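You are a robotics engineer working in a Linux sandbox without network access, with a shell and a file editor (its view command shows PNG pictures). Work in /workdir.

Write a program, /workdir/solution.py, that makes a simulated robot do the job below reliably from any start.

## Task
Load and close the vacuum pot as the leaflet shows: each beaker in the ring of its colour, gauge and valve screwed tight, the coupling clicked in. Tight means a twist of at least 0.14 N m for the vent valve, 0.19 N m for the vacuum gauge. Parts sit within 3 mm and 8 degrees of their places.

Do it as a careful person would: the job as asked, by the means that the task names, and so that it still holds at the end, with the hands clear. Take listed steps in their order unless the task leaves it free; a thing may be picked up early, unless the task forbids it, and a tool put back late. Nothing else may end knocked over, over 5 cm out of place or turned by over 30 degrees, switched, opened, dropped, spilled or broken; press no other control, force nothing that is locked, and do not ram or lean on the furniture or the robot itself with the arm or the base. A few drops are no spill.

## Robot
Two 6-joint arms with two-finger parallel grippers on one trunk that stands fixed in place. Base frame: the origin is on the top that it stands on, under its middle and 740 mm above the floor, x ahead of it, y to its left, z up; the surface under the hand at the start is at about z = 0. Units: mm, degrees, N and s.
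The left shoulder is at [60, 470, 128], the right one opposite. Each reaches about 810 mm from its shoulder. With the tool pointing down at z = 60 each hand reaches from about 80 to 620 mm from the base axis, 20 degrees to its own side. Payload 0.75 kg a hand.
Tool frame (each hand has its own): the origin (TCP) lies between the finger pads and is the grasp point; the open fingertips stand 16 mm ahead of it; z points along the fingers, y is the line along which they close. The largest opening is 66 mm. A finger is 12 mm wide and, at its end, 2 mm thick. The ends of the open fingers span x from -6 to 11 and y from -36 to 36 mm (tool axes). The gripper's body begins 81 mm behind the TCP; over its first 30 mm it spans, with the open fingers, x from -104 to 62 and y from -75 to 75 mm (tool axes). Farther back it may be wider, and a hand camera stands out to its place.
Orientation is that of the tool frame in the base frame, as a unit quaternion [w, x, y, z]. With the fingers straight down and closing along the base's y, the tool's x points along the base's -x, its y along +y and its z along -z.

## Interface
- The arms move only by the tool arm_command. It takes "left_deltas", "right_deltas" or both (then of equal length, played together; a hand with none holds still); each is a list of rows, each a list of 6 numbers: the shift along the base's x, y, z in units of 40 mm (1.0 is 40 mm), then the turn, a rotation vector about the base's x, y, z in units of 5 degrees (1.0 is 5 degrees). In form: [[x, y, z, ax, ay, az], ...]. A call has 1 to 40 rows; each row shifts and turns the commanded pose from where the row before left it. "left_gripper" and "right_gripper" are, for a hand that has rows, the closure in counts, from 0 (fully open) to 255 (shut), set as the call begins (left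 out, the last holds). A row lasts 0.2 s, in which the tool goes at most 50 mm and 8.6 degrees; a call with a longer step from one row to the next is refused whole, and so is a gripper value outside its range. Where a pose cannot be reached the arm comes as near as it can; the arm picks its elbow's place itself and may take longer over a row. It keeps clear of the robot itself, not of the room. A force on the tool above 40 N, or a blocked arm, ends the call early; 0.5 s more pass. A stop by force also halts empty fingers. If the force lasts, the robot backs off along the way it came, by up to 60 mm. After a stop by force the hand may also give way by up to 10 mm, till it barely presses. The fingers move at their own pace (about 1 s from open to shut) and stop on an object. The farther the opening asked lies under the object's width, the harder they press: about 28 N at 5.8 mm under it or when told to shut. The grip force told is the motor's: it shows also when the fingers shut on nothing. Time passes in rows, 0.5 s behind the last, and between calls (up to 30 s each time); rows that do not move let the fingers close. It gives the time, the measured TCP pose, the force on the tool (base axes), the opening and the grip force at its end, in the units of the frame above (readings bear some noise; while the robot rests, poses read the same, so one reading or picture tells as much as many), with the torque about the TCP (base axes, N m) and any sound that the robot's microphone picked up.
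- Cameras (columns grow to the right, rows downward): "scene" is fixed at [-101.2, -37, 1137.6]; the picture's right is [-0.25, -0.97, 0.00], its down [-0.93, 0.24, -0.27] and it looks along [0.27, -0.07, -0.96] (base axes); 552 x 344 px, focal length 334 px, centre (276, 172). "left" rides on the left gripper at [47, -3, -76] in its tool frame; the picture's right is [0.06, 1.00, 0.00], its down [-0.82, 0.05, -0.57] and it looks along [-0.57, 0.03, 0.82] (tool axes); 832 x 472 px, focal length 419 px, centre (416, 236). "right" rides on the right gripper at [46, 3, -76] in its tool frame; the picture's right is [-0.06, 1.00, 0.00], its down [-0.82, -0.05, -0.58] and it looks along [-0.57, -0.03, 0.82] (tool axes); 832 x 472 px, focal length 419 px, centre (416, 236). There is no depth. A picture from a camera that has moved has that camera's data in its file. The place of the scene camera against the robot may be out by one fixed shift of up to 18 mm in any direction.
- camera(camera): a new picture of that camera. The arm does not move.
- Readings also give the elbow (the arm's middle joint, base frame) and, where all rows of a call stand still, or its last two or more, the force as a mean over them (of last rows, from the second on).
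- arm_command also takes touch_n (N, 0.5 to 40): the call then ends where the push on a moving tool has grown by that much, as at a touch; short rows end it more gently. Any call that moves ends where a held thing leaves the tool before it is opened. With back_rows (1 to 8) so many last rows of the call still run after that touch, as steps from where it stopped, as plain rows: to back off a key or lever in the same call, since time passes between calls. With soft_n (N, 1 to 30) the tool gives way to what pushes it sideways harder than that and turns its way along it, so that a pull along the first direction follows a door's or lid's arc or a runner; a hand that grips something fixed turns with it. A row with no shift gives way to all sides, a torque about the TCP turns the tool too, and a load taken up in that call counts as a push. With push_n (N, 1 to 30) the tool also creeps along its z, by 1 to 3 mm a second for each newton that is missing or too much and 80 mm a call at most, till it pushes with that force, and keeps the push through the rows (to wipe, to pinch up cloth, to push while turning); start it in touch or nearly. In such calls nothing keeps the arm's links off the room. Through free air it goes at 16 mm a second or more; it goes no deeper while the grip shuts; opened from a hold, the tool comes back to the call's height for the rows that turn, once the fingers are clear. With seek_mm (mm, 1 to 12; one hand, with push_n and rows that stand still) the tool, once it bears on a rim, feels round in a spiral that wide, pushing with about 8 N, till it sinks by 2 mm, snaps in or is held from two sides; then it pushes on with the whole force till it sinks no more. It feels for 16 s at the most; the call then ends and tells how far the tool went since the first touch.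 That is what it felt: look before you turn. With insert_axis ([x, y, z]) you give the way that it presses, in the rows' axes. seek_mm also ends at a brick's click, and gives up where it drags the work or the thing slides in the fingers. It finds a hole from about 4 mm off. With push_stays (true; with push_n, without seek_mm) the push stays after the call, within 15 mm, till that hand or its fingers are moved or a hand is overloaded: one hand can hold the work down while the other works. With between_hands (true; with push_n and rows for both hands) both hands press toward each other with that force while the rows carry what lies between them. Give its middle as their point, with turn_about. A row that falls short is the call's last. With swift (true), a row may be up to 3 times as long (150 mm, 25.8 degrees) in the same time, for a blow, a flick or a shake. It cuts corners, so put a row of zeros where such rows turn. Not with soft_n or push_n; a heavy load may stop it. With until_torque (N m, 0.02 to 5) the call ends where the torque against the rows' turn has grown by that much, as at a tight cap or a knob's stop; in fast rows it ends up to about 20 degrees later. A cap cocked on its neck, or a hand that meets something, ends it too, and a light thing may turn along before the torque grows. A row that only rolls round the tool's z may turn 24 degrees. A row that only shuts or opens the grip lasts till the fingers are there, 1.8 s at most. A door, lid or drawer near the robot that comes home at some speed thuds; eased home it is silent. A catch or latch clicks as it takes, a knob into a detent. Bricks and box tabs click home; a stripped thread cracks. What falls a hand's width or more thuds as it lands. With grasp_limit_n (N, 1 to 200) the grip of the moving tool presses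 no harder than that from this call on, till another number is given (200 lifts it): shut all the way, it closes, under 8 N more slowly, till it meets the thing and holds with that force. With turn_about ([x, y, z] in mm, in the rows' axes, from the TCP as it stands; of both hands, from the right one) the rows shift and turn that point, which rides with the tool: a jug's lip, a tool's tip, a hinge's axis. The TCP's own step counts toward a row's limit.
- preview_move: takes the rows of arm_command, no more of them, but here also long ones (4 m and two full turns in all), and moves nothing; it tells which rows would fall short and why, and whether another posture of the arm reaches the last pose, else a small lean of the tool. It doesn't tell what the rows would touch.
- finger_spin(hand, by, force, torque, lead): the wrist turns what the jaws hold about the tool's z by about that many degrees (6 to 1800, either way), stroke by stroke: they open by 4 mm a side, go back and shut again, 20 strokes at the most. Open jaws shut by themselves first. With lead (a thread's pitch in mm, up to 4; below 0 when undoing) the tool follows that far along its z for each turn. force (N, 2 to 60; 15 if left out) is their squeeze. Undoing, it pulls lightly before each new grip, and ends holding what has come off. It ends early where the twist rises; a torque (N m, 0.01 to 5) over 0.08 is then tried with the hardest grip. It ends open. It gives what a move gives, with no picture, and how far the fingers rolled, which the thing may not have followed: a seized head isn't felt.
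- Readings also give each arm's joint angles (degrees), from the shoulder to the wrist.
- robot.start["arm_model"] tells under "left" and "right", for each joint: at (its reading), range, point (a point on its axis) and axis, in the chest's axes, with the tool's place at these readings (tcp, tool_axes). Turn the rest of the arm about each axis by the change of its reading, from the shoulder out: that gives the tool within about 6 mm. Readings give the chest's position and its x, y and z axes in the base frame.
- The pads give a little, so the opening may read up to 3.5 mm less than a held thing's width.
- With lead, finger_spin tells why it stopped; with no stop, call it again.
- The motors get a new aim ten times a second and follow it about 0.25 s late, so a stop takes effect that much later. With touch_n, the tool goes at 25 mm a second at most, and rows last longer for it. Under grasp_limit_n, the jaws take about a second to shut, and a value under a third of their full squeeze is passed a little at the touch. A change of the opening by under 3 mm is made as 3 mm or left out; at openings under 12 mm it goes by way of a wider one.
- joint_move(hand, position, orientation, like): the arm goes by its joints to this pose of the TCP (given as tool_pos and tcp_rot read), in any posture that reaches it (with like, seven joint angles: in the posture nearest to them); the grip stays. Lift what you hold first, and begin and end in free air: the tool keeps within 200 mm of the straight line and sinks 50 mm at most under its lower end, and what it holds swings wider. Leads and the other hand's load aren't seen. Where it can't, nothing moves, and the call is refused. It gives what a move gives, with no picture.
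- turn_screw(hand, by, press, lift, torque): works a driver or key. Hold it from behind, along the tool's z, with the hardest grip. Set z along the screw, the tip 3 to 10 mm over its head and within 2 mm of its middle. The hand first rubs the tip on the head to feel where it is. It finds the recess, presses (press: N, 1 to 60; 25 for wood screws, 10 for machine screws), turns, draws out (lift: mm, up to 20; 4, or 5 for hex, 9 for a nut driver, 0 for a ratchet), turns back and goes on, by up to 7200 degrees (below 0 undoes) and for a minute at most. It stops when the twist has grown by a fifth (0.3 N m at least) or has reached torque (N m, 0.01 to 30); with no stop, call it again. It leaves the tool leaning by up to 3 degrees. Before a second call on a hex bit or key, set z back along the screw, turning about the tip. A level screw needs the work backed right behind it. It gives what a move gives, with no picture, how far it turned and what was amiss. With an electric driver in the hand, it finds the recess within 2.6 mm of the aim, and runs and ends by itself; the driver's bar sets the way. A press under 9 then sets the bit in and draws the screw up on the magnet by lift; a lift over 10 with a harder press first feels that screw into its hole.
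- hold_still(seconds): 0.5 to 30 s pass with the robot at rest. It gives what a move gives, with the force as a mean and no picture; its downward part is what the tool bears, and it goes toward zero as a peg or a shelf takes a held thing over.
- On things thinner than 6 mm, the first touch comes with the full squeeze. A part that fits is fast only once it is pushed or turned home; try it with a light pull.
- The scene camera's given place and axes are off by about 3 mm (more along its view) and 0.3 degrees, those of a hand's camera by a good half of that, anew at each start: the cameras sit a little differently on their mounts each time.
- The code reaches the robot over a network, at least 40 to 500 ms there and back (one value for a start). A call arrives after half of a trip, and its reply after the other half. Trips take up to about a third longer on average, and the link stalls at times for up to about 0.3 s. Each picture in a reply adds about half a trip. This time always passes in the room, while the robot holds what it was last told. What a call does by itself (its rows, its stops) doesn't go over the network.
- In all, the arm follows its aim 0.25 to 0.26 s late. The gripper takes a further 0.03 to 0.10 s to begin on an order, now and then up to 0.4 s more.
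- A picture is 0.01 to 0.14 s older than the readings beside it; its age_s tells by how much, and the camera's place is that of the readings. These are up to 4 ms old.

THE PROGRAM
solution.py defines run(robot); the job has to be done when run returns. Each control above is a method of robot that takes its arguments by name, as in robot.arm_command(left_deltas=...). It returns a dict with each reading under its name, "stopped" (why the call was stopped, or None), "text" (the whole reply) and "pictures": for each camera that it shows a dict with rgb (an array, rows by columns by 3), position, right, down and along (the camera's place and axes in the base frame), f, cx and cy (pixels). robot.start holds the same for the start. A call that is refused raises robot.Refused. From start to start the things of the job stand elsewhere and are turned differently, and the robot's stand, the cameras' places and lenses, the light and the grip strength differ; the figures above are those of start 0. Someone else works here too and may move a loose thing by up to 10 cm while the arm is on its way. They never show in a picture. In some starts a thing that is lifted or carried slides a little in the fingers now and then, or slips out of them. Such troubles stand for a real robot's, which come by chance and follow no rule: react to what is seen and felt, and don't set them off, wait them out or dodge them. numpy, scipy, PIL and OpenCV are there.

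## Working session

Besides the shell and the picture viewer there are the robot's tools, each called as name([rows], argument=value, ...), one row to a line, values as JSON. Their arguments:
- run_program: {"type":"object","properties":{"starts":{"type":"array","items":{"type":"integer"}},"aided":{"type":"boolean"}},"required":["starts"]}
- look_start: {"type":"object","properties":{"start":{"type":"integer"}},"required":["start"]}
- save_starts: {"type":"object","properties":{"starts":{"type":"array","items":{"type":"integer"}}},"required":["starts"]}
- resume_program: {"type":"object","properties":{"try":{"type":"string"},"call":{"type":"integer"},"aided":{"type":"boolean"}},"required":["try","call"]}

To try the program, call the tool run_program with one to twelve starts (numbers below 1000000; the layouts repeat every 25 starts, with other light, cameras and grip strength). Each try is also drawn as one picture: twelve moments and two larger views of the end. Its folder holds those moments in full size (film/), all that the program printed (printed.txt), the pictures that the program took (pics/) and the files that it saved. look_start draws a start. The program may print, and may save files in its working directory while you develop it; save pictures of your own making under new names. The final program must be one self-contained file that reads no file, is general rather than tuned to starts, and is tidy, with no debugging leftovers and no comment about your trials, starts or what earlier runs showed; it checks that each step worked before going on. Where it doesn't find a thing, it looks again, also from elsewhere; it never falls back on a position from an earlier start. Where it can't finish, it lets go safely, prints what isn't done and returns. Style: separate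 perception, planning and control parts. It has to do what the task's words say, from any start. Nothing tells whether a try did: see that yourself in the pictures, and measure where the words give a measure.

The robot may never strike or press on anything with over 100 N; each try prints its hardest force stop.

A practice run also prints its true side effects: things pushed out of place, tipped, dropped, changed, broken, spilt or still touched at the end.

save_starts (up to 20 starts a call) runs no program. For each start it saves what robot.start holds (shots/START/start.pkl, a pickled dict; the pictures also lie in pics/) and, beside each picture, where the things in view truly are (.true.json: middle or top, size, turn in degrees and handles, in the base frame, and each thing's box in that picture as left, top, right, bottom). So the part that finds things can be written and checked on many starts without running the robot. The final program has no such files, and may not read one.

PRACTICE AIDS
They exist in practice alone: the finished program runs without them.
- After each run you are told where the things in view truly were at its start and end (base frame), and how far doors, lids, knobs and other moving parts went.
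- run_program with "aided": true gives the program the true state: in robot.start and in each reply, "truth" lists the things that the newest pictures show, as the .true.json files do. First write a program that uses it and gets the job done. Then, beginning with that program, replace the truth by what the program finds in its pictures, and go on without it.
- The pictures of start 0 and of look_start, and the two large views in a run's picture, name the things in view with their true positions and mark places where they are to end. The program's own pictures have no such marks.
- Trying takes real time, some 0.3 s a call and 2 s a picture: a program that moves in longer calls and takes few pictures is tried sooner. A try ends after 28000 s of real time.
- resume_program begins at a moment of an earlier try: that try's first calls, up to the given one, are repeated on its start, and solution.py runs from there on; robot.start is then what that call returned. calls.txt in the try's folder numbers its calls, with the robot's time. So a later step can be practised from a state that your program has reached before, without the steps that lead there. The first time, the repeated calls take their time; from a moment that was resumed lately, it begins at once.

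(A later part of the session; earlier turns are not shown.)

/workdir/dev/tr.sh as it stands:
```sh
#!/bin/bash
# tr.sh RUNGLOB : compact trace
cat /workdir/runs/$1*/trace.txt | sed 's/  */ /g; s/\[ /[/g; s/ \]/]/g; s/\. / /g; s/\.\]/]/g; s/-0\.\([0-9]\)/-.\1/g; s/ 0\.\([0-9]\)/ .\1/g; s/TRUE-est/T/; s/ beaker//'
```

```bash
cd /workdir; dev/tr.sh 044_start120 | awk '$1>=700 && $1<=722' | cut -c1-130 | grep -v move; dev/tr.sh 044_start120 | awk '$1>=745 && $1<=860' | grep -vE "obs pot|LINE_UP|obs lid|back_off" | cut -c1-130 | awk '/settle/ && (n++%3) {next} {print}' | head -48
```

```text
700 1044 roll [2 0] r [218.8 -26.3 139.8] h34 f[1 2 6] tw0.29 w44.5
701 1045 roll [2 0] r [218.8 -26.4 139.8] h32 f[0 1 6] tw0.34 w44.5
702 1046 roll [2 0] r [218.8 -26.3 139.8] h30 f[1 2 6] tw0.36 w44.5
703 1048 grip [57] r [219.6 -26.2 140.1] h30 f[4 6 1] tw-.05 w56.6
703 1048 INSPECT vacuum gauge real 863 
705 1051 grip [66] r [221.3 -24.7 173.3] h29 f[2 3 -1] tw0.03 w65.6
706 1051 obs vacuum gauge r #706 sup .95 n175 s18 [219.8 -26.1 101.9] tilt 1.0 T [-3.4 -.8 .1] y0 t0 z102
706 1051 obs lid r #706 sup .54 n207 s77 [219 -24.1 68.3] tilt .0 T [-3 -2.9 -.3] y-2 t0 z68
706 1051 obs pot r #706 NONE [219.1 -24.6 -0] tilt .0 T [-3.1 -1.4 0] y0 t0 z0
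706 1051 obs lid r #706 NONE [219 -24.1 68.3] tilt .0 T [-3 -2.9 -.3] y-2 t0 z68
706 1051 obs pot r #706 NONE [219.1 -24.6 -0] tilt .0 T [-3.1 -1.4 0] y0 t0 z0
706 1051 SETBACK the lid is not where it was
706 1051 RECOVER vacuum gauge real 867 
706 1051 FIND pot
707 1053 grip [66] r [222.6 -24.4 173.6] h29 f[4 10 3] tw-.02 w65.6
716 1066 obs lid r #710 sup .81 n394 s2 [218.7 -26.5 68.5] tilt .1 T [-2.7 -.5 -.5] y-0 t0 z68
716 1066 obs lid r #713 sup .78 n363 s11 [218.9 -26.3 68.4] tilt .1 T [-2.9 -.8 -.4] y-0 t0 z68
716 1066 obs lid r #716 sup .67 n60 s11 [219.1 -26.2 68.2] tilt .1 T [-3 -.8 -.2] y-0 t0 z68
716 1066 FOUND pot [219.2 -26.8 -.1] T [-3.1 .8 .1] y2 t0 z0
716 1066 INSPECT vacuum gauge real 879 
718 1070 grip [66] r [205 -333.2 175] h135 f[0 4 2] tw-.03 w65.6
719 1070 obs vacuum gauge r #719 NONE [219.8 -28.2 101.8] tilt 1.0 T [-3.4 1.3 .2] y0 t0 z102
719 1070 obs vacuum gauge r #719 NONE [219.8 -28.2 101.8] tilt 1.0 T [-3.4 1.3 .2] y0 t0 z102
719 1070 SETBACK the vacuum gauge is not where it was
719 1070 RECOVER vacuum gauge real 882 
719 1070 FIND vacuum gauge
720 1072 grip [66] r [205 -333.5 174.9] h135 f[-0 3 1] tw-.05 w65.6
745 1111 settle r [41 -192.2 98] h94 f[0 0 6] tw0.09 w43.6 e [1.1 .1 -0 .5 -.4 -.5]
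746 1113 move r [41 -193.7 54] h94 f[1 2 7] tw0.01 w43.6 e [1.1 -1.4 1]
748 1114 obs vent valve r #748 sup .73 n91 s2 [40 -192.3 15] tilt .0 T [-4 .3 -0] y0 t0 z15
755 1124 grip [0 200] r [40.6 -192.6 52.9] h94 f[-0 9 3] tw-.09 w24.8
756 1127 move r [41.6 -194 81.5] h94 f[-0 1 -10] tw0.01 w24.8 e [1 -1.4 -1.4]
756 1127 CHECKPOINT 756 insert vent valve
756 1127 INSERT vent valve real 923 
757 1129 move r [41.3 -194 201.7] h95 f[-1 -0 -9] tw0.05 w24.6 e [-.3 0 -3]
758 1136 move r [218.2 36.3 207.1] h-178 f[-10 -26 -13] tw-.08 w24.6 e [1.3 2.3 2.4]
760 1138 obs vent valve H r #760 NONE [216.2 38.2 172.8] tilt 2.1 T [-3.6 -.5 -14.8] y0 t3 z158
760 1138 obs vent valve H r #760 sup .87 n62 s57 [216.2 38.2 172.8] tilt 2.1 T [-3.6 -.5 -14.8] y0 t3 z158
760 1138 obs vent valve H r #760 sup .92 n63 s7 [215.9 39.5 160.1] tilt 2.8 T [-3.6 -1.7 -2.1] y0 t3 z158
761 1142 move r [216.9 35.6 169.7] h-177 f[10 27 6] tw0.02 w24.6 e [0.5 1.9 -.2]
763 1143 obs vent valve H r #763 sup .90 n62 s2 [215.3 38.1 120.9] tilt 2.0 T [-3.6 -1.4 -1.4] y0 t2 z120
773 1155 obs vent valve H r #773 sup .92 n61 s-1 [215.9 35.1 121.8] tilt 1.4 T [-3.1 -1.6 -.8] y0 t1 z121
781 1166 settle r [217.3 33.7 171.5] h-176 f[-4 -14 -6] tw-.06 w24.5 e [-.5 .4 1.3 .3 1.2 1.7]
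783 1167 obs vent valve H r #783 sup .85 n61 s0 [215.6 34.4 121.7] tilt 1.3 T [-3 -1.1 -.7] y0 t1 z121
787 1172 obs vent valve H r #787 sup .92 n61 s0 [216.1 33.7 118] tilt .4 T [-3.2 -1.6 -1] y0 t1 z117
791 1177 sink [1.6 3] r [216.7 33.9 167.2] h-175 f[-7 -22 -8] tw0.00 w24.5
803 1191 sink [7.4 3] r [218.1 35.4 163.8] h-175 f[-2 -7 4] tw0.01 w24.5
807 1196 move r [217.3 33.9 166] h-177 f[9 28 6] tw0.04 w24.5 e [0.6 1.4 -4.4]
809 1197 obs vent valve H r #809 sup .90 n61 s0 [216.7 35.1 114.7] tilt .6 T [-3.7 -.9 -.7] y0 t1 z114
812 1202 settle r [216.7 32.9 170.5] h-177 f[1 5 -3] tw-.01 w24.5 e [-.2 .7 .2 .4 .2 .4]
814 1203 obs vent valve H r #814 sup .87 n61 s0 [215.9 34.5 119.9] tilt 1.3 T [-2.9 -1.1 -1.4] y0 t1 z119
817 1206 obs vent valve H r #817 sup .89 n61 s0 [215.4 33.8 120.4] tilt 1.1 T [-3.4 -1.4 -.9] y0 t1 z119
820 1210 obs vent valve H r #820 sup .85 n61 s0 [215.3 34 120.8] tilt 1.2 T [-3.3 -1.6 -1.3] y0 t1 z120
822 1213 settle r [217.1 31.8 170.2] h-177 f[1 2 -1] tw-.02 w24.5 e [0.3 -.6 -.2 .2 .3 .3]
824 1214 obs vent valve H r #824 sup .87 n61 s0 [215.7 32 119.3] tilt .7 T [-3.7 -1.7 -.8] y0 t1 z118
828 1218 obs vent valve H r #828 sup .90 n61 s0 [215.9 32.9 120] tilt 1.0 T [-2.9 -.5 -1.5] y0 t1 z119
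835 1227 sink [3.6 3] r [216.3 32.6 167] h-177 f[-2 -6 0] tw0.02 w24.5
847 1241 sink [6.4 3] r [217.3 33.8 160] h-177 f[4 14 15] tw0.02 w24.2
849 1242 obs vent valve H r #849 sup .82 n60 s1 [217 33.9 108.9] tilt .0 T [-4 -.9 -.9] y0 t0 z108
849 1242 CHECKPOINT 849 screw_in vent valve
849 1242 SCREW_IN vent valve real 1057 
850 1244 grip [0 11] r [217.2 33.9 159.9] h-177 f[5 14 7] tw0.06 w24.8
851 1246 press [4] r [217.2 33.8 159.9] h-177 f[8 25 10] tw0.04 w24.8
852 1249 roll [273.5 1.1] r [214.3 31.8 165] h-90 f[-0 -2 0] tw0.04 w24.8
854 1250 obs vent valve H r #854 sup .84 n62 s7 [214.8 32.2 117.6] tilt 2.6 T [-2.7 -2.1 -2.6] y0 t3 z115
855 1255 roll [-283.5] r [214.1 33.3 164] h-167 f[-5 -12 -9] tw0.00 w24.8
856 1256 grip [0 200] r [213.2 33 164.2] h-167 f[5 13 6] tw0.02 w24.1
856 1256 SETBACK the thread of the vent valve does not take
856 1256 RECOVER vent valve real 1088 
859 1260 CHECKPOINT 859 insert vent valve
859 1260 INSERT vent valve real 1094 
860 1262 move r [216.6 33.4 171.4] h-178 f[-2 -4 1] tw0.05 w24.1 e [-.6 0 .9]
```

```bash
cd /workdir; dev/tr.sh 044_start121 | awk '$1>=822' | grep -vE "obs pot|LINE_UP|obs lid|back_off|settle|move" | cut -c1-130 | head -70
```

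```text
822 956 grip [0 200] r [36.1 -331.8 43.6] h90 f[1 -7 2] tw-.01 w16.5
823 958 CHECKPOINT 823 insert hose coupling
823 958 INSERT hose coupling real 883 
827 966 obs hose coupling H r #827 sup .70 n67 s3 [182.4 -79.3 170.1] tilt .8 T [-3.1 -3.6 -.6] y0 t1 z169
830 970 obs hose coupling H r #830 sup .73 n67 s-1 [183.3 -78.3 122.7] tilt .9 T [-3.1 -4.3 -.7] y0 t1 z122
834 973 obs hose coupling H r #834 sup .79 n67 s-1 [183.5 -78 119.7] tilt .5 T [-3.4 -3.8 -.7] y0 t1 z119
841 980 obs hose coupling H r #841 sup .76 n67 s-1 [183.8 -77.3 120.6] tilt .7 T [-3.7 -4.5 -.6] y0 t1 z120
848 986 sink [4.2 3] r [184.2 -74.1 145] h83 f[-3 -10 -3] tw0.00 w16.5
858 995 sink [4.3 3] r [183.9 -73 141.2] h83 f[-2 -7 4] tw-.01 w16.5
860 996 obs hose coupling H r #860 sup .78 n67 s-0 [183.4 -77.1 108.9] tilt 1.1 T [-3.4 -4.4 -.9] y0 t1 z108
860 996 CHECKPOINT 860 click_in hose coupling
860 996 CLICK_IN hose coupling real 940 
861 997 press [8] r [183.7 -73 141.2] h83 f[-0 2 8] tw-.04 w16.5
862 998 press [10] r [183.7 -73.1 140.7] h83 f[-0 0 7] tw-.08 w16.5
863 999 press [12] r [183.7 -72.9 140] h83 f[0 -1 10] tw0.01 w16.5
865 1000 obs hose coupling H r #865 sup .75 n67 s0 [183.5 -77 107.8] tilt 1.2 T [-3.5 -4.6 -.8] y0 t1 z107
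865 1000 SETBACK the hose coupling sticks in the mouth of its port
865 1000 RECOVER hose coupling real 948 
867 1002 CHECKPOINT 867 insert hose coupling
867 1002 INSERT hose coupling real 952 
869 1003 obs hose coupling H r #869 sup .76 n67 s-0 [183.4 -76.8 119.4] tilt .6 T [-3.2 -4 -.4] y0 t1 z119
874 1008 sink [3.1 3] r [183.7 -73.4 146.6] h83 f[-2 -12 -3] tw-.01 w16.5
882 1014 sink [5.9 3] r [183.7 -72.9 141.5] h83 f[-1 -6 3] tw0.01 w16.5
884 1015 obs hose coupling H r #884 sup .76 n67 s1 [183.6 -77 109] tilt 1.2 T [-3.6 -4.6 -0] y0 t1 z109
884 1015 CHECKPOINT 884 click_in hose coupling
884 1015 CLICK_IN hose coupling real 979 
885 1017 press [8] r [183.4 -72.8 141.1] h83 f[-0 -1 6] tw0.01 w16.5
886 1018 press [10] r [183.5 -72.8 140.8] h83 f[1 2 9] tw0.02 w16.5
887 1019 press [12] r [183.8 -72.8 140.2] h83 f[2 4 11] tw-.03 w16.5
889 1020 obs hose coupling H r #889 sup .78 n67 s-1 [183.3 -77.1 107.6] tilt 1.3 T [-3.3 -4.5 -1] y0 t1 z107
889 1020 SETBACK the hose coupling sticks in the mouth of its port
889 1020 RECOVER hose coupling real 987 
891 1022 CHECKPOINT 891 insert hose coupling
891 1022 INSERT hose coupling real 991 
893 1023 obs hose coupling H r #893 sup .78 n67 s0 [183.5 -76.7 119.2] tilt .5 T [-3.3 -4.2 -.2] y0 t1 z119
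898 1027 sink [2.9 3] r [183.6 -73 147.1] h83 f[-3 -10 -2] tw0.03 w16.5
907 1035 sink [6.3 3] r [183.6 -73 141.1] h83 f[-2 -9 2] tw0.02 w16.5
909 1036 obs hose coupling H r #909 sup .78 n67 s-1 [183.4 -77 108.3] tilt 1.3 T [-3.3 -4.6 -.3] y0 t1 z108
909 1036 CHECKPOINT 909 click_in hose coupling
909 1036 CLICK_IN hose coupling real 1018 
910 1037 press [8] r [183.5 -72.9 140.5] h83 f[-0 -1 8] tw-.02 w16.5
911 1038 press [10] r [183.5 -72.9 140.3] h83 f[0 -4 8] tw0.00 w16.5
912 1039 press [12] r [183.5 -72.8 140] h83 f[0 -0 9] tw-.03 w16.5
914 1040 obs hose coupling H r #914 sup .77 n66 s-1 [183.3 -76.9 107.3] tilt 1.3 T [-3.2 -4.7 -.3] y0 t1 z107
914 1040 SETBACK the hose coupling sticks in the mouth of its port
914 1040 RECOVER hose coupling real 1027 
916 1042 CHECKPOINT 916 insert hose coupling
916 1042 INSERT hose coupling real 1031 
918 1043 obs hose coupling H r #918 sup .74 n68 s-0 [183.3 -76.7 118.4] tilt .5 T [-3.1 -4.3 -.4] y0 t1 z118
923 1048 sink [2.2 3] r [183.3 -72.9 145.5] h82 f[-2 -11 -3] tw0.04 w16.5
931 1054 sink [4.7 3] r [183.5 -72.7 140.5] h83 f[-4 -14 1] tw0.02 w16.5
933 1055 obs hose coupling H r #933 sup .74 n66 s-1 [183.5 -77 108] tilt 1.5 T [-3.4 -4.7 -0] y0 t1 z108
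933 1055 CHECKPOINT 933 click_in hose coupling
933 1055 CLICK_IN hose coupling real 1054 
934 1057 press [8] r [183.6 -72.7 140] h83 f[1 4 12] tw0.00 w16.5
935 1058 press [10] r [183.6 -72.9 138.2] h82 f[1 3 10] tw-.02 w16.5
936 1059 press [12] r [183.6 -72.8 136.5] h83 f[1 4 11] tw-.02 w16.5
938 1060 obs hose coupling H r #938 sup .75 n67 s-0 [183.3 -77.1 104.1] tilt 1.3 T [-3.3 -4.5 -.1] y0 t1 z104
939 1061 press [14] r [183.7 -72.8 135.5] h83 f[3 9 19] tw0.03 w16.5
940 1062 press [17] r [183.8 -72.5 135.2] h83 f[0 3 18] tw-.01 w16.5
941 1063 press [20] r [183.7 -71.8 134.6] h83 f[2 5 24] tw0.02 w16.5
942 1064 grip [25] r [183.7 -71.8 131.6] h82 f[-0 0 -3] tw0.00 w25.5
943 1064 obs hose coupling r #943 sup .82 n99 s6 [183.3 -76.9 103.3] tilt 2.2 T [-3.4 -4.1 -1.8] y0 t2 z102
946 1068 obs hose coupling r #946 sup .79 n105 s-4 [183.3 -77.1 103.3] tilt 2.1 T [-3.4 -3.9 -1.8] y0 t2 z102
949 1072 grip [0 200] r [183 -76.5 155.6] h73 f[2 4 1] tw0.01 w8.6
950 1073 press [10] r [183 -76.4 155.5] h73 f[2 9 16] tw0.02 w8.6
951 1074 press [14] r [183.3 -75.8 155.2] h73 f[2 6 16] tw-.01 w8.6
952 1075 press [18] r [183.3 -75.8 154.9] h73 f[3 9 22] tw-.02 w8.6
953 1076 press [22] r [183.3 -75.8 154.8] h73 f[1 3 20] tw0.00 w8.6
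954 1077 press [24] r [183.3 -75.8 154.6] h73 f[-1 -1 19] tw0.03 w8.6
```

```bash
cd /workdir; dev/tr.sh 044_start118 | awk '$1>=110 && $1<=223' | grep -vE "obs pot l" | cut -c1-130 | awk '/obs carrier H l/ {next} {print}' | head -60; for r in 044_start118 044_start120 044_start121; do echo $r; dev/tr.sh $r | grep " H " | grep -E "NONE|s[2-9][0-9] |s[0-9][0-9][0-9]" | cut -c1-120 | awk '!s[$1]++'; done
```

```text
111 154 obs carrier H r #111 sup .81 n674 s1 [174.5 -21.5 89.7] tilt .2 T [13.4 4.4 .3] y-0 t0 z90
111 154 obs pot r #111 sup .75 n291 s5 [173.9 -21.6 0] tilt .1 T [12.1 3.6 -0] y4 t0 z0
111 154 LINE_UP carrier real 143 (44.0, -77.07795943970619)
112 156 move l [173.7 -21.9 99.3] h-102 f[1 -1 4] tw-.01 w14.8 e [0.1 -.6 1.3]
115 157 obs carrier H r #115 sup .90 n604 s5 [174.7 -21.9 55.2] tilt .3 T [13.5 3.9 -.2] y-0 t1 z55
115 157 obs pot r #115 sup .75 n344 s6 [173.9 -22 0] tilt .1 T [12.1 4 -0] y4 t0 z0
125 167 settle l [173.7 -21.7 98.5] h-101 f[0 -6 3] tw0.02 w14.8 e [-.1 -.1 .5 -.1 .3 .1]
128 168 obs carrier H r #128 sup .91 n607 s1 [174.4 -21.8 54.1] tilt .2 T [13.5 3.8 .9] y-0 t0 z55
128 168 obs pot r #128 sup .74 n344 s20 [173.2 -21.7 0] tilt .0 T [12.8 3.8 -0] y4 t0 z0
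129 169 settle l [173.6 -21.6 99.9] h-101 f[-3 8 -0] tw-.01 w14.8 e [0.5 -.2 2 -.1 .3 .1]
132 170 obs carrier H r #132 sup .90 n607 s1 [173.8 -21.4 54.4] tilt .3 T [14 3.5 .1] y-0 t0 z54
132 170 obs pot r #132 sup .72 n345 s46 [172.2 -22.2 0] tilt .0 T [13.8 4.2 -0] y4 t0 z0
134 172 settle l [171.3 -21.9 99.7] h-102 f[2 -10 1] tw0.03 w14.8 e [-.6 .1 1.9 .1 .1 -.2]
137 173 obs carrier H r #137 sup .90 n604 s1 [172 -21.9 54.3] tilt .1 T [14 4 .7] y0 t0 z55
137 173 obs pot r #137 sup .76 n345 s37 [172.3 -22.1 0] tilt .0 T [13.7 4.2 -0] y4 t0 z0
138 177 move l [168 -25.3 76] h-102 f[-4 2 20] tw0.05 w16.9 e [-4 -2.8 18.2]
141 177 obs carrier H r #141 NONE [169.5 -26.6 31.8] tilt 1.6 T [15 4.4 -16.3] y-0 t11 z16
141 177 obs carrier H r #141 sup .49 n422 s123 [169.5 -26.6 31.8] tilt 1.6 T [15 4.4 -16.3] y-0 t11 z16
141 177 obs carrier H r #141 sup .80 n421 s31 [169.5 -26.6 31.8] tilt 1.6 T [15 4.4 -16.3] y-0 t11 z16
141 177 SETBACK the carrier is not where it was
141 177 RECOVER carrier real 170 
144 182 back_off [12] l [171 -23.6 91.5] h-103 f[4 -20 -2] tw0.02 w14.8
145 183 grip [66] r [154.1 -242.4 147.2] h86 f[2 1 -1] tw0.01 w65.9
146 184 move r [156.9 -242.5 145.4] h86 f[-0 -1 6] tw0.13 w65.9 e [-.4 -.3 .3]
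146 184 CHECKPOINT 146 set_down carrier
146 184 SET_DOWN carrier real 174 
146 184 LINE_UP carrier real 174 (80.0, -77.14760415044145)
147 186 move l [172.9 -21.6 137.7] h-101 f[-5 16 -6] tw0.04 w14.8 e [1 .3 3.8]
151 187 obs carrier H r #151 NONE [173.5 -21.6 92.8] tilt .3 T [13.5 5.4 -9.3] y-0 t8 z84
151 187 obs carrier H r #151 sup .81 n673 s13 [175 -16.1 94.8] tilt 7.5 T [13.5 5.2 -10.9] y-0 t8 z84
151 187 obs pot r #151 sup .78 n298 s39 [172.3 -22.1 0] tilt .1 T [13.7 4.2 -0] y4 t0 z0
151 187 obs pot r #151 sup .75 n309 s25 [172.9 -19.7 0] tilt .1 T [13.1 1.7 -0] y-3 t0 z0
160 197 settle l [172.7 -18.3 132.2] h-95 f[2 -9 -3] tw0.01 w14.8 e [-.1 .4 -.1 -.7 .2 -.1]
163 198 obs carrier H r #163 sup .85 n671 s5 [172.5 -19.7 88] tilt .8 T [13.3 4.3 -1.5] y-1 t1 z87
163 198 obs pot r #163 sup .70 n297 s5 [173.2 -19.8 0] tilt .1 T [12.8 1.9 -0] y-2 t0 z0
163 198 LINE_UP carrier real 188 (44.0, -77.14760415044145)
164 200 move l [173 -19.3 99.4] h-96 f[1 -0 4] tw0.00 w14.8 e [-0 -.1 3.3]
167 201 obs carrier H r #167 sup .86 n606 s1 [174 -19.8 55.3] tilt .2 T [14.1 3.9 .2] y0 t0 z55
167 201 obs pot r #167 sup .72 n344 s19 [173.2 -20.7 0] tilt .1 T [12.8 2.8 -0] y-2 t0 z0
170 204 settle l [173.7 -19.8 97.1] h-96 f[-1 3 3] tw-.04 w14.8 e [0.4 .1 1.1 -.3 .5 -0]
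173 205 obs carrier H r #173 sup .88 n606 s2 [173.4 -19.5 54.2] tilt .6 T [14.3 3.5 -.2] y0 t1 z54
173 205 obs pot r #173 sup .75 n344 s17 [172.8 -21.5 0] tilt .0 T [13.2 3.5 -0] y-2 t0 z0
189 221 settle l [172.9 -20.6 95.5] h-96 f[-1 1 -3] tw0.02 w15.0 e [-.5 -0 -.5 -.4 1 -0]
192 222 obs carrier H r #192 sup .86 n602 s10 [172.6 -21.7 52.1] tilt 1.1 T [13.8 4.6 -1.5] y-0 t1 z51
192 222 obs pot r #192 sup .75 n344 s7 [173.3 -21.8 0] tilt .0 T [12.7 3.8 -0] y-2 t0 z0
200 230 settle l [174.1 -21.1 95.9] h-96 f[-4 14 -2] tw0.01 w15.0 e [0.6 -.1 0 -.3 .5 0]
203 231 obs carrier H r #203 sup .86 n602 s5 [174.1 -22 52.6] tilt .6 T [13.6 2.8 -.6] y-0 t1 z52
203 231 obs pot r #203 sup .76 n343 s13 [173 -22.2 0] tilt .0 T [13.1 4.2 -0] y-2 t0 z0
204 232 settle l [172.8 -21.6 96] h-96 f[1 2 -2] tw0.05 w15.0 e [-.4 -.4 .1 -.4 .7 -.1]
207 233 obs carrier H r #207 sup .87 n603 s5 [173.4 -22.3 52.2] tilt .6 T [14.3 4.1 -.2] y0 t1 z52
207 233 obs pot r #207 sup .77 n344 s16 [172.9 -21.6 0] tilt .0 T [13.1 3.6 -0] y-2 t0 z0
208 236 move l [172.1 -22.2 56.5] h-96 f[1 -2 5] tw-.02 w15.0 e [-.8 -.6 .6]
211 237 obs carrier H r #211 sup .70 n270 s4 [172.8 -22.7 12.5] tilt .4 T [14.2 3.5 -.5] y-1 t0 z12
211 237 settle l [172.5 -21.7 56.1] h-96 f[-2 9 -5] tw-.04 w15.0 e [-.3 -.2 .2 0 -0 -.2]
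218 243 sink [4.6 2.5] l [172.5 -21.4 51.4] h-97 f[-3 12 -0] tw0.00 w15.0
219 243 grip [40] l [172.5 -21.5 51.4] h-96 f[1 -2 -1] tw0.05 w40.1
219 243 INSPECT carrier real 232 
220 245 move l [172.6 -21.9 87.7] h-96 f[0 -1 -8] tw0.02 w40.1 e [0.1 -.4 -1.7]
221 246 grip [66] l [172.5 -21.7 88] h-96 f[1 -3 0] tw-.02 w65.9
223 246 obs carrier l #222 sup .86 n464 s0 [173.4 -22.3 7.3] tilt .1 T [13.6 4.2 .7] y-0 t0 z8
044_start118
141 177 obs carrier H l #140 NONE [169.5 -26.6 31.8] tilt 1.6 T [15 4.4 -16.3] y-0 t11 z16
151 187 obs carrier H l #149 NONE [173.5 -21.6 92.8] tilt .3 T [13.5 5.4 -9.3] y-0 t8 z84
283 311 obs red H r #283 NONE [205.1 7.4 33.6] tilt .3 T [13.8 3.7 -.1] y0 t1 z34
365 393 obs white H r #365 NONE [145.4 11.3 17.5] tilt .4 T [13.6 3.9 .5] y0 t2 z18
416 445 obs grey H r #416 NONE [203.4 -52.3 16.4] tilt .5 T [13.7 3.5 -.9] y0 t0 z15
509 542 obs sealing ring H r #507 NONE [173.4 -22.5 101.1] tilt .2 T [15.6 -3.5 -13.1] y0 t4 z88
513 546 obs sealing ring H r #512 NONE [172.7 -19.9 100.8] tilt .2 T [13.3 3.9 -.3] y0 t0 z101
520 551 obs sealing ring H r #519 NONE [172.9 -21.5 96.8] tilt .3 T [13.1 4.5 -.8] y0 t0 z96
524 554 obs sealing ring H r #523 NONE [173.1 -22.1 83.4] tilt .1 T [12.9 4.2 .1] y0 t0 z83
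532 560 obs sealing ring H r #531 NONE [173 -21.3 78.3] tilt .2 T [13 4.3 .2] y0 t0 z78
536 562 obs sealing ring H r #535 NONE [172.6 -21.7 69.8] tilt .1 T [13.5 3.7 .2] y0 t0 z70
044_start120
381 597 obs sealing ring H r #379 NONE [221.1 -26.1 99.5] tilt .9 T [-2.9 -3.9 -18] y0 t5 z81
760 1138 obs vent valve H r #760 NONE [216.2 38.2 172.8] tilt 2.1 T [-3.6 -.5 -14.8] y0 t3 z158
044_start121
102 155 obs carrier H l #101 sup .89 n228 s113 [187.4 -16.4 55.1] tilt .5 T [-3.4 -4.8 -1.1] y3 t1 z54
384 480 obs sealing ring H r #382 NONE [186.3 -14.5 99.7] tilt .1 T [-2.3 -9.5 .3] y0 t0 z100
388 483 obs sealing ring H r #387 NONE [187.8 -15.5 100.9] tilt .1 T [-3.8 -4.4 .1] y0 t0 z101
392 486 obs sealing ring H r #391 NONE [188.8 -15.2 81.5] tilt .2 T [-3.8 -4.7 -1] y0 t0 z81
400 493 obs sealing ring H r #399 NONE [188.3 -14.2 79.9] tilt .2 T [-4.3 -4.8 -.4] y0 t0 z80
419 511 obs sealing ring H r #418 NONE [187.5 -15.2 80.9] tilt .2 T [-3.5 -4.8 -.4] y0 t0 z80
423 514 obs sealing ring H r #422 NONE [188.2 -13.5 73.8] tilt 1.0 T [-4.2 -5.4 -.8] y0 t1 z73
```

```bash
cd /workdir && wc -l src/*.py && cat src/10_geometry.py
```

```text
  203 src/10_geometry.py
  222 src/20_perception.py
  395 src/25_scene.py
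  262 src/30_control.py
  255 src/40_plan.py
  420 src/50_job.py
 1757 total
"""Load and close the vacuum pot.

The program has four parts:

* geometry:   rigid motions and the kinematics of the two arms,
* perception: models of the things, fitted to the hand cameras' pictures together
              with the errors of the arms, so that the robot calibrates itself as it looks,
* control:    moving a soft, sticking arm to where it is meant to be,
* planning:   the leaflet's steps, each one checked and if need be done again.

Units are mm, degrees, N and s. Poses are 4 x 4 matrices in the base frame.
"""
import contextlib
import itertools

import cv2
import numpy as np
from scipy.spatial.transform import Rotation


class Setback(Exception):
    """A step did not go as planned."""


# --------------------------------------------------------------------------------------
# Geometry
# --------------------------------------------------------------------------------------

SIDES = ("left", "right")
MIRROR = {"left": -1.0, "right": 1.0}
UPPER_ARM = np.array([59.5, 0.0, 300.0])
FOREARM = 300.0
WRIST_TO_TCP = 199.8
TOOL_DOWN = np.diag([-1.0, 1.0, -1.0])


def turn(vector):
    """Rotation matrix of a rotation vector in degrees."""
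    return cv2.Rodrigues(np.radians(np.asarray(vector, float)))[0]


def turn_vector(rotation):
    """Rotation vector, in degrees, of a rotation matrix."""
    return np.degrees(Rotation.from_matrix(rotation).as_rotvec())


def about_y(angle):
    return turn([0, angle, 0])


def about_z(angle):
    return turn([0, 0, angle])


def pose(position, rotation=None):
    result = np.eye(4)
    result[:3, 3] = position
    if rotation is not None:
        result[:3, :3] = rotation
    return result


def inverse(motion):
    return pose(-motion[:3, :3].T @ motion[:3, 3], motion[:3, :3].T)


def apply(motion, points):
    return np.asarray(points, float) @ motion[:3, :3].T + motion[:3, 3]


def shifted(motion, shift):
    return pose(motion[:3, 3] + shift, motion[:3, :3])


def at_height(motion, z):
    return shifted(motion, [0, 0, z - motion[2, 3]])


def wrap(angle):
    return (angle + 180.0) % 360.0 - 180.0


def bearing(vector):
    return float(np.degrees(np.arctan2(vector[1], vector[0])))


def direction(angle):
    return about_z(angle)[:, 0]


def yaw_of(motion):
    return bearing(motion[:3, 0])


def tilt_of(motion):
    return float(np.degrees(np.arccos(np.clip(abs(motion[2, 2]), 0, 1))))


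def tool_pose(position, heading, pitch=0.0):
    """Fingers down, the camera looking towards `heading`; `pitch` lifts the fingers that way."""
    return pose(position, about_z(heading) @ about_y(-pitch) @ TOOL_DOWN)


def heading_of(tool):
    return bearing(np.cross(tool[:3, 1], [0, 0, 1]))


def shoulder(side):
    return np.array([60.0, -470.0 * MIRROR[side], 128.0])


def azimuth(side, position):
    """Bearing of a place from the arm's shoulder."""
    return bearing(np.asarray(position)[:2] - shoulder(side)[:2])


def forward(side, joints):
    """Nominal TCP pose, and a point on each joint's axis with the axis itself."""
    sign = MIRROR[side]
    point, frame = shoulder(side), np.eye(3)
    links = (np.zeros(3), UPPER_ARM, [0, 0, FOREARM], np.zeros(3), np.zeros(3), [0, 0, WRIST_TO_TCP])
    points, axes = [], []
    for angle, rolls, link in zip(joints, (1, 0, 0, 1, 0, 1), links):
        axis = np.array([0.0, 0.0, sign] if rolls else [0.0, 1.0, 0.0])
        points.append(point)
        axes.append(frame @ axis)
        frame = frame @ turn(axis * angle)
        point = point + frame @ link
    return pose(point, frame), np.array(points), np.array(axes)


def jacobian(side, joints, point):
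    """Shift of `point` (mm) and turn of the tool (degrees) for one degree of each joint."""
    _, points, axes = forward(side, joints)
    return np.vstack([np.radians(np.cross(axes, point - points)).T, axes.T])


def solve_joints(side, tool):
    """Joint angles (elbow up) of a nominal TCP pose."""
    sign = MIRROR[side]
    wrist = tool[:3, 3] - WRIST_TO_TCP * tool[:3, 2] - shoulder(side)
    reach, upper = np.hypot(wrist[0], wrist[1]), np.linalg.norm(UPPER_ARM)
    crank = np.degrees(np.arctan2(UPPER_ARM[0], UPPER_ARM[2]))
    cosine = (wrist @ wrist - upper ** 2 - FOREARM ** 2) / (2 * upper * FOREARM)
    bend = np.arccos(np.clip(cosine, -1, 1))
    lean = np.arctan2(reach, wrist[2]) - np.arctan2(FOREARM * np.sin(bend), upper + FOREARM * np.cos(bend))
    waist, lift, elbow = bearing(wrist), np.degrees(lean) - crank, np.degrees(bend) + crank
    rest = (about_z(waist) @ about_y(lift + elbow)).T @ tool[:3, :3]
    return np.array([sign * waist, lift, elbow, sign * bearing(rest[:2, 2]),
                     np.degrees(np.arccos(np.clip(rest[2, 2], -1, 1))),
                     sign * bearing([-rest[2, 0], rest[2, 1]])])


def within_range(joints):
    """Whether the joints keep a margin from their stops and from the stretched arm."""
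    return bool(np.all(joints > [-170, -100, 22, -120, 8, -173]) and np.all(joints < [170, 67, 172, 120, 123, 173]))


def pose_error(actual, wanted, point=(0, 0, 0)):
    """Shift of a point of the tool, and turn, that lead from `actual` to `wanted`."""
    return np.r_[apply(wanted, point) - apply(actual, point), turn_vector(wanted[:3, :3] @ actual[:3, :3].T)]


class Calibration:
    """How an arm and its camera differ from their readings.

    The 17 errors are: joint offsets (6), shift (3) and tilt (2) of the arm's foot,
    shift (3) and turn (3) of the camera on its mount.
    """

    SPREAD = np.r_[0.8, 0.8, 0.8, 3.0, 3.0, 3.0, 5.0, 5.0, 3.0, 0.25, 0.25, [1.2] * 3, [0.15] * 3]

    def __init__(self, side):
        self.side = side
        self.mount, self.mount_readings = np.eye(4), 0
        self.errors = np.zeros(len(self.SPREAD))

    def read_mount(self, joints, camera):
        """Average the camera's nominal place on the tool over readings taken together."""
        self.mount_readings += 1
        step = pose_error(self.mount, inverse(forward(self.side, joints)[0]) @ camera) / self.mount_readings
        self.mount = pose(self.mount[:3, 3] + step[:3], turn(step[3:]) @ self.mount[:3, :3])

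    def joints_behind(self, camera):
        """The joint readings that go with a reading of the camera's pose."""
        return solve_joints(self.side, camera @ inverse(self.mount))

    def _foot(self):
        centre = shoulder(self.side) * [1, 1, 0]
        tilt = turn([self.errors[9], self.errors[10], 0])
        return pose(centre - tilt @ centre + self.errors[6:9], tilt)

    def tool(self, joints):
        return self._foot() @ forward(self.side, joints + self.errors[:6])[0]

    def joints(self, tool):
        return solve_joints(self.side, inverse(self._foot()) @ tool) - self.errors[:6]

    def camera_in_tool(self):
        return pose(self.mount[:3, 3] + self.errors[11:14], turn(self.errors[14:17]) @ self.mount[:3, :3])

    def camera(self, reading):
        return self.tool(self.joints_behind(reading)) @ self.camera_in_tool()
```

```bash
cd /workdir && cat src/30_control.py
```

```text
# --------------------------------------------------------------------------------------
# Control
# --------------------------------------------------------------------------------------

FULL_OPENING = 66.0
FIRM = 200.0


def read_joints(reply, side):
    """The six joint angles, refined by the more finely told TCP pose."""
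    told = np.delete(np.array(reply[side + "_joint angles"], float), 2)
    w, x, y, z = reply[side + "_tcp_rot"]
    tool = pose(reply[side + "_tool_pos"], Rotation.from_quat([x, y, z, w]).as_matrix())
    nominal = forward(side, told)[0]
    weights = 1 / np.array([0.1, 0.1, 0.1, 0.06, 0.06, 0.06])
    slopes = weights[:, None] * jacobian(side, told, nominal[:3, 3])
    misfit = weights * pose_error(nominal, tool)
    return told + np.linalg.solve(slopes.T @ slopes + np.eye(6) / 0.04 ** 2, slopes.T @ misfit)


class Arm:
    """One arm, steered in true coordinates.

    Each joint sags under gravity and sticks within a dead band round its aim. The arm's
    aim is therefore set ahead of the wanted angles by the expected lag.
    """

    GIVE = np.array([0.0, 0.185, 0.1, 1.2, 1.2, 0.0])
    LOADED = np.array([0.0, 1.0, 1.0, 0.0, 0.0, 0.0])
    JUMP = np.array([0.08, 0.15, 0.12, 0.12, 0.13, 0.12])

    def __init__(self, robot, side):
        self.robot = robot
        self.side = side
        self.calibration = Calibration(side)
        self.load = 0.0
        self.clicks = 0
        self.bias = np.zeros(6)
        self._read(robot.start)
        self.calibration.read_mount(self.joints, camera_pose(robot.start["pictures"][side]))
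        self._take_aim()

    @property
    def tool(self):
        return self.calibration.tool(self.joints)

    @property
    def rolled(self):
        """How far the wrist is rolled clockwise, as seen from above."""
        return self.joints[5] * MIRROR[self.side]

    def _order(self, control, **arguments):
        try:
            reply = control(**arguments)
        except self.robot.Refused as refusal:
            raise Setback(f"the {self.side} arm refused a move: {refusal}") from refusal
        self._read(reply)
        return reply

    def _read(self, reply):
        self.joints = read_joints(reply, self.side)
        self.force = np.array(reply[self.side + "_ft_force"], float)
        self.twist = float(reply[self.side + "_ft_torque"][2])
        self.opening = float(reply[self.side + "_gripper_width"])
        self.clicks += "snap" in reply["text"]

    def _take_aim(self):
        """Give the arm a known aim at the place where it stands."""
        self.aim, self.drive = self.joints + self._lag(self.joints)[0], np.zeros(6)
        tool = forward(self.side, self.aim)[0]
        x, y, z, w = Rotation.from_matrix(tool[:3, :3]).as_quat()
        self._order(self.robot.joint_move, hand=self.side, position=tool[:3, 3].tolist(), orientation=[w, x, y, z])

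    def _lag(self, joints, push=0.0):
        """Middle and half width of each joint's dead band, while the tool presses down with `push`."""
        tool, points, axes = forward(self.side, joints)
        masses = ((1, 0.79, 0.25 * points[1] + 0.75 * points[2]), (2, 0.74, 0.37 * points[2] + 0.63 * points[3]),
                  (5, 0.8, apply(tool, [15, 0, -115])), (5, self.load - push / 9.81, tool[:3, 3]))
        torques = sum((np.arange(6) <= link) * (np.cross(centre - points, [0, 0, -9.81e-3 * mass]) * axes).sum(axis=1)
                      for link, mass, centre in masses)
        return self.bias - self.GIVE * torques, np.array([0.16, 0.55 + 0.055 * abs(torques[1]), 0.42, 0.18, 0.22, 0.18])

    def _play(self, aims, opening=None, row_turn=8.3, **options):
        """Play the joint aims as rows."""
        rows = []
        last = forward(self.side, self.aim)[0]
        for aim in aims:
            following = forward(self.side, aim)[0]
            step = pose_error(last, following)
            parts = int(max(np.linalg.norm(step[:3]) / 48, np.linalg.norm(step[3:]) / row_turn)) + 1
            rows += [(step / parts / [40, 40, 40, 5, 5, 5]).tolist()] * parts
            last = following
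        if opening is not None:
            options[self.side + "_gripper"] = int(round(255 * (1 - np.clip(opening / FULL_OPENING, 0, 1))))
        for first in range(0, len(rows), 40):
            reply = self._order(self.robot.arm_command, **{self.side + "_deltas": rows[first:first + 40]}, **options)
            if reply["stopped"]:
                self.aim, self.drive = self.joints.copy(), np.zeros(6)
                raise Setback(f"the {self.side} arm was stopped: {reply['stopped']}")
            if "out of reach" in reply["text"]:
                self._take_aim()
                raise Setback(f"the {self.side} arm fell short of its aim")
        self.aim = np.array(aims[-1])

    def _follow(self, path, free=True):
        """Lead the joints along a path, allowing for sag and dead bands.

        The dead bands of shoulder and elbow are wide and roughly known, so their short steps start from
        the lag that they have. A move in `free` air tells where the dead bands truly lie.
        """
        start, start_lag, start_drive = self.joints, self.aim - self.joints, self.drive
        start_middle = self._lag(start)[0]
        reached, drive, travel, aims = start.copy(), start_drive * self.LOADED, np.zeros(6), []
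        for joints in path:
            moving = np.abs(joints - reached) > 0.03
            drive[moving] = np.sign(joints - reached)[moving]
            travel[moving] += np.abs(joints - reached)[moving]
            reached[moving] = joints[moving]
            middle, half = self._lag(joints)
            near = start_lag + middle - start_middle + 0.7 * half * (drive - start_drive)
            share = self.LOADED * np.exp(-(travel / 0.6) ** 2)
            aims.append(reached + share * near + (1 - share) * (middle + drive * half))
        self._play(aims + aims[-1:])
        moved = self.joints - start
        if np.abs(self.joints - reached).max() > 6:
            raise Setback(f"the {self.side} arm did not get where it was sent")
        self.drive = drive * np.where((np.abs(moved) < 0.04) & (travel > 0.04), 0.7, 1.0)
        if free:
            expected = middle + half * np.where(travel > 0.6, drive, np.sign(moved))
            self.bias += 0.2 * (np.abs(moved) > 0.12) * np.clip(self.aim - self.joints - expected, -0.6, 0.6)

    def snap(self):
        """A picture from the arm at rest, whose camera pose is also the best reading of the joints."""
        if self.drive.any():
            self.relax()
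        shot = self.robot.camera(camera=self.side)["pictures"][self.side]
        self.calibration.read_mount(self.joints, camera_pose(shot))
        self.joints = self.calibration.joints_behind(camera_pose(shot))
        return Picture(shot, self.calibration, self.opening)

    def reaches(self, goal):
        return within_range(self.calibration.joints(goal))

    def is_free(self, goal):
        """Whether the arm can get to a pose without meeting the robot itself."""
        if not self.reaches(goal):
            return False
        joints = self.calibration.joints(goal)
        middle, half = self._lag(joints)
        step = pose_error(forward(self.side, self.aim)[0], forward(self.side, joints + middle + half * np.sign(joints - self.joints))[0])
        reply = self.robot.preview_move(**{self.side + "_deltas": [(step / [40, 40, 40, 5, 5, 5]).tolist()]})
        return "fall short" not in reply["text"]

    def move(self, goal, speed=35.0, free=True):
        """Go to a pose in a straight line, easing in and out; `speed` is in mm a row."""
        if not self.reaches(goal):
            raise Setback(f"the {self.side} arm cannot reach {np.round(goal[:3, 3])}")
        start, swing = self.tool[:3, 3], self.calibration.joints(goal) - self.joints
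        rows = int(1.5 * max(np.linalg.norm(goal[:3, 3] - start), np.abs(swing).max() * 4.5) / speed) + 1
        phase = np.arange(1, rows + 1) / rows
        path = [self.calibration.joints(pose(start + (goal[:3, 3] - start) * part,
                                             self.calibration.tool(self.joints + swing * part)[:3, :3]))
                for part in phase ** 2 * (3 - 2 * phase)]
        self._follow(path, free)

    def nudge(self, goal, slack, point=(0, 0, 0), free=True):
        """A small move made with as few joints as will do, since each joint that moves adds its own jump.

        `slack` is what may be off: sideways and in height (mm), in tilt and in heading (degrees).
        """
        weights = 1 / np.array(slack, float)[[0, 0, 1, 2, 2, 3]]
        error = weights * pose_error(self.tool, goal, point)
        place = apply(forward(self.side, self.joints)[0], point)
        slopes = weights[:, None] * jacobian(self.side, self.joints, place)
        scatter = (self.JUMP * np.linalg.norm(slopes, axis=0)) ** 2
        options = []
        for used in itertools.product(*[(0.0, 1.0)] * 5, [float(abs(error[5]) > 0.5)]):
            step = np.linalg.lstsq(slopes * used, error, rcond=None)[0]
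            if np.abs(step).max() > 0.03:
                options.append((np.sum((error - slopes @ step) ** 2) + scatter @ used, step))
        if options:
            self._follow([self.joints + min(options, key=lambda option: option[0])[1]], free)

    def lifted(self, tool, height):
        """The pose raised to a height, and drawn in towards the shoulder as far as the arm's reach demands."""
        via = at_height(tool, max(height, tool[2, 3]))
        inward = -2 * direction(azimuth(self.side, via[:3, 3]))
        return next(filter(self.reaches, (shifted(via, inward * steps) for steps in range(25))), via)

    def is_near(self, goal):
        return np.linalg.norm((goal - self.tool)[:2, 3]) < 15 and abs(wrap(heading_of(goal) - heading_of(self.tool))) < 20

    def travel(self, goal, height, speed=35.0):
        """Rise to `height`, cross over and come down to a pose."""
        if not self.is_near(goal):
            for end in (self.tool, goal):
                if end[2, 3] < height - 5:
                    self.move(self.lifted(end, height), speed)
        self.move(goal, speed)

    def is_at(self, goal, slack, point=(0, 0, 0)):
        error = pose_error(self.tool, goal, point)
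        sizes = np.hypot(*error[:2]), abs(error[2]), np.hypot(*error[3:5]), abs(error[5])
        return bool(np.all(np.less(sizes, slack)))

    def settle(self, goal, slack, point=(0, 0, 0), tries=10):
        for _ in range(tries):
            if self.is_at(goal, slack, point):
                return
            self.nudge(goal, slack, point)

    def relax(self, rows=1, **options):
        """Put the aim in the middle of the dead bands, where the arm neither pushes nor creeps."""
        self._play([self.joints + self._lag(self.joints)[0]] * rows, **options)
        self.drive = np.zeros(6)

    def grip(self, opening, limit=FIRM):
        self.relax(1 if opening else 3, opening=opening, grasp_limit_n=limit)

    def above(self, goal, height):
        """The pose from which sinking by `height` leads to the goal."""
        joints = self.calibration.joints(goal)
        return self.calibration.tool(joints + np.eye(6)[1] * height / jacobian(self.side, joints, goal[:3, 3])[2, 1])

    def sink(self, depth, lead):
        """Feel downwards by the shoulder alone, until the tool is `depth` lower or trails its aim by `lead`."""
        middle, half = self._lag(self.joints)
        aim, top = self.joints + middle + 0.8 * half * np.eye(6)[1], self.tool[2, 3]
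        mm_per_degree = -jacobian(self.side, self.joints, self.tool[:3, 3])[2, 1]
        trailing = -0.5 * half[1] * mm_per_degree
        while top - self.tool[2, 3] < depth and trailing < lead:
            before = self.tool[2, 3]
            aim = aim + np.eye(6)[1] * 1.3 / mm_per_degree
            self._play([aim])
            sunk = before - self.tool[2, 3]
            trailing = max(trailing + 1.3 - sunk, 0 if sunk > 0.6 else -np.inf)
        self.drive = np.eye(6)[1]

    def back_off(self, height):
        """Rise by the shoulder alone, which keeps the tool from scraping sideways."""
        self.relax()
        goal = self.tool[2, 3] + height
        for _ in range(3):
            if self.tool[2, 3] < goal - 1.5:
                self._follow([self.calibration.joints(self.above(self.tool, goal - self.tool[2, 3]))], free=False)

    def press(self, force):
        """Press straight down from where the tool stands."""
        way = np.linalg.solve(jacobian(self.side, self.joints, self.tool[:3, 3]), [0, 0, -1, 0, 0, 0])
        middle, half = self._lag(self.joints, force)
        self.drive = np.clip(way / 0.03, -1, 1) * [0, 1, 1, 0, 0, 0]
        self._play([self.joints + middle + self.drive * half] * 2)

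    def roll(self, angle, sink=0.0):
        """Roll the wrist clockwise, as seen from above, while the aim sinks by `sink`."""
        rows = int(abs(angle) / 22) + 1
        lowered = solve_joints(self.side, shifted(forward(self.side, self.aim)[0], [0, 0, -sink]))
        change = np.r_[(lowered - self.aim)[:5], angle * MIRROR[self.side]]
        self.drive[5] = np.sign(change[5])
        self._play([self.aim + change * (row + 1) / rows for row in range(rows)], row_turn=23.5)
```

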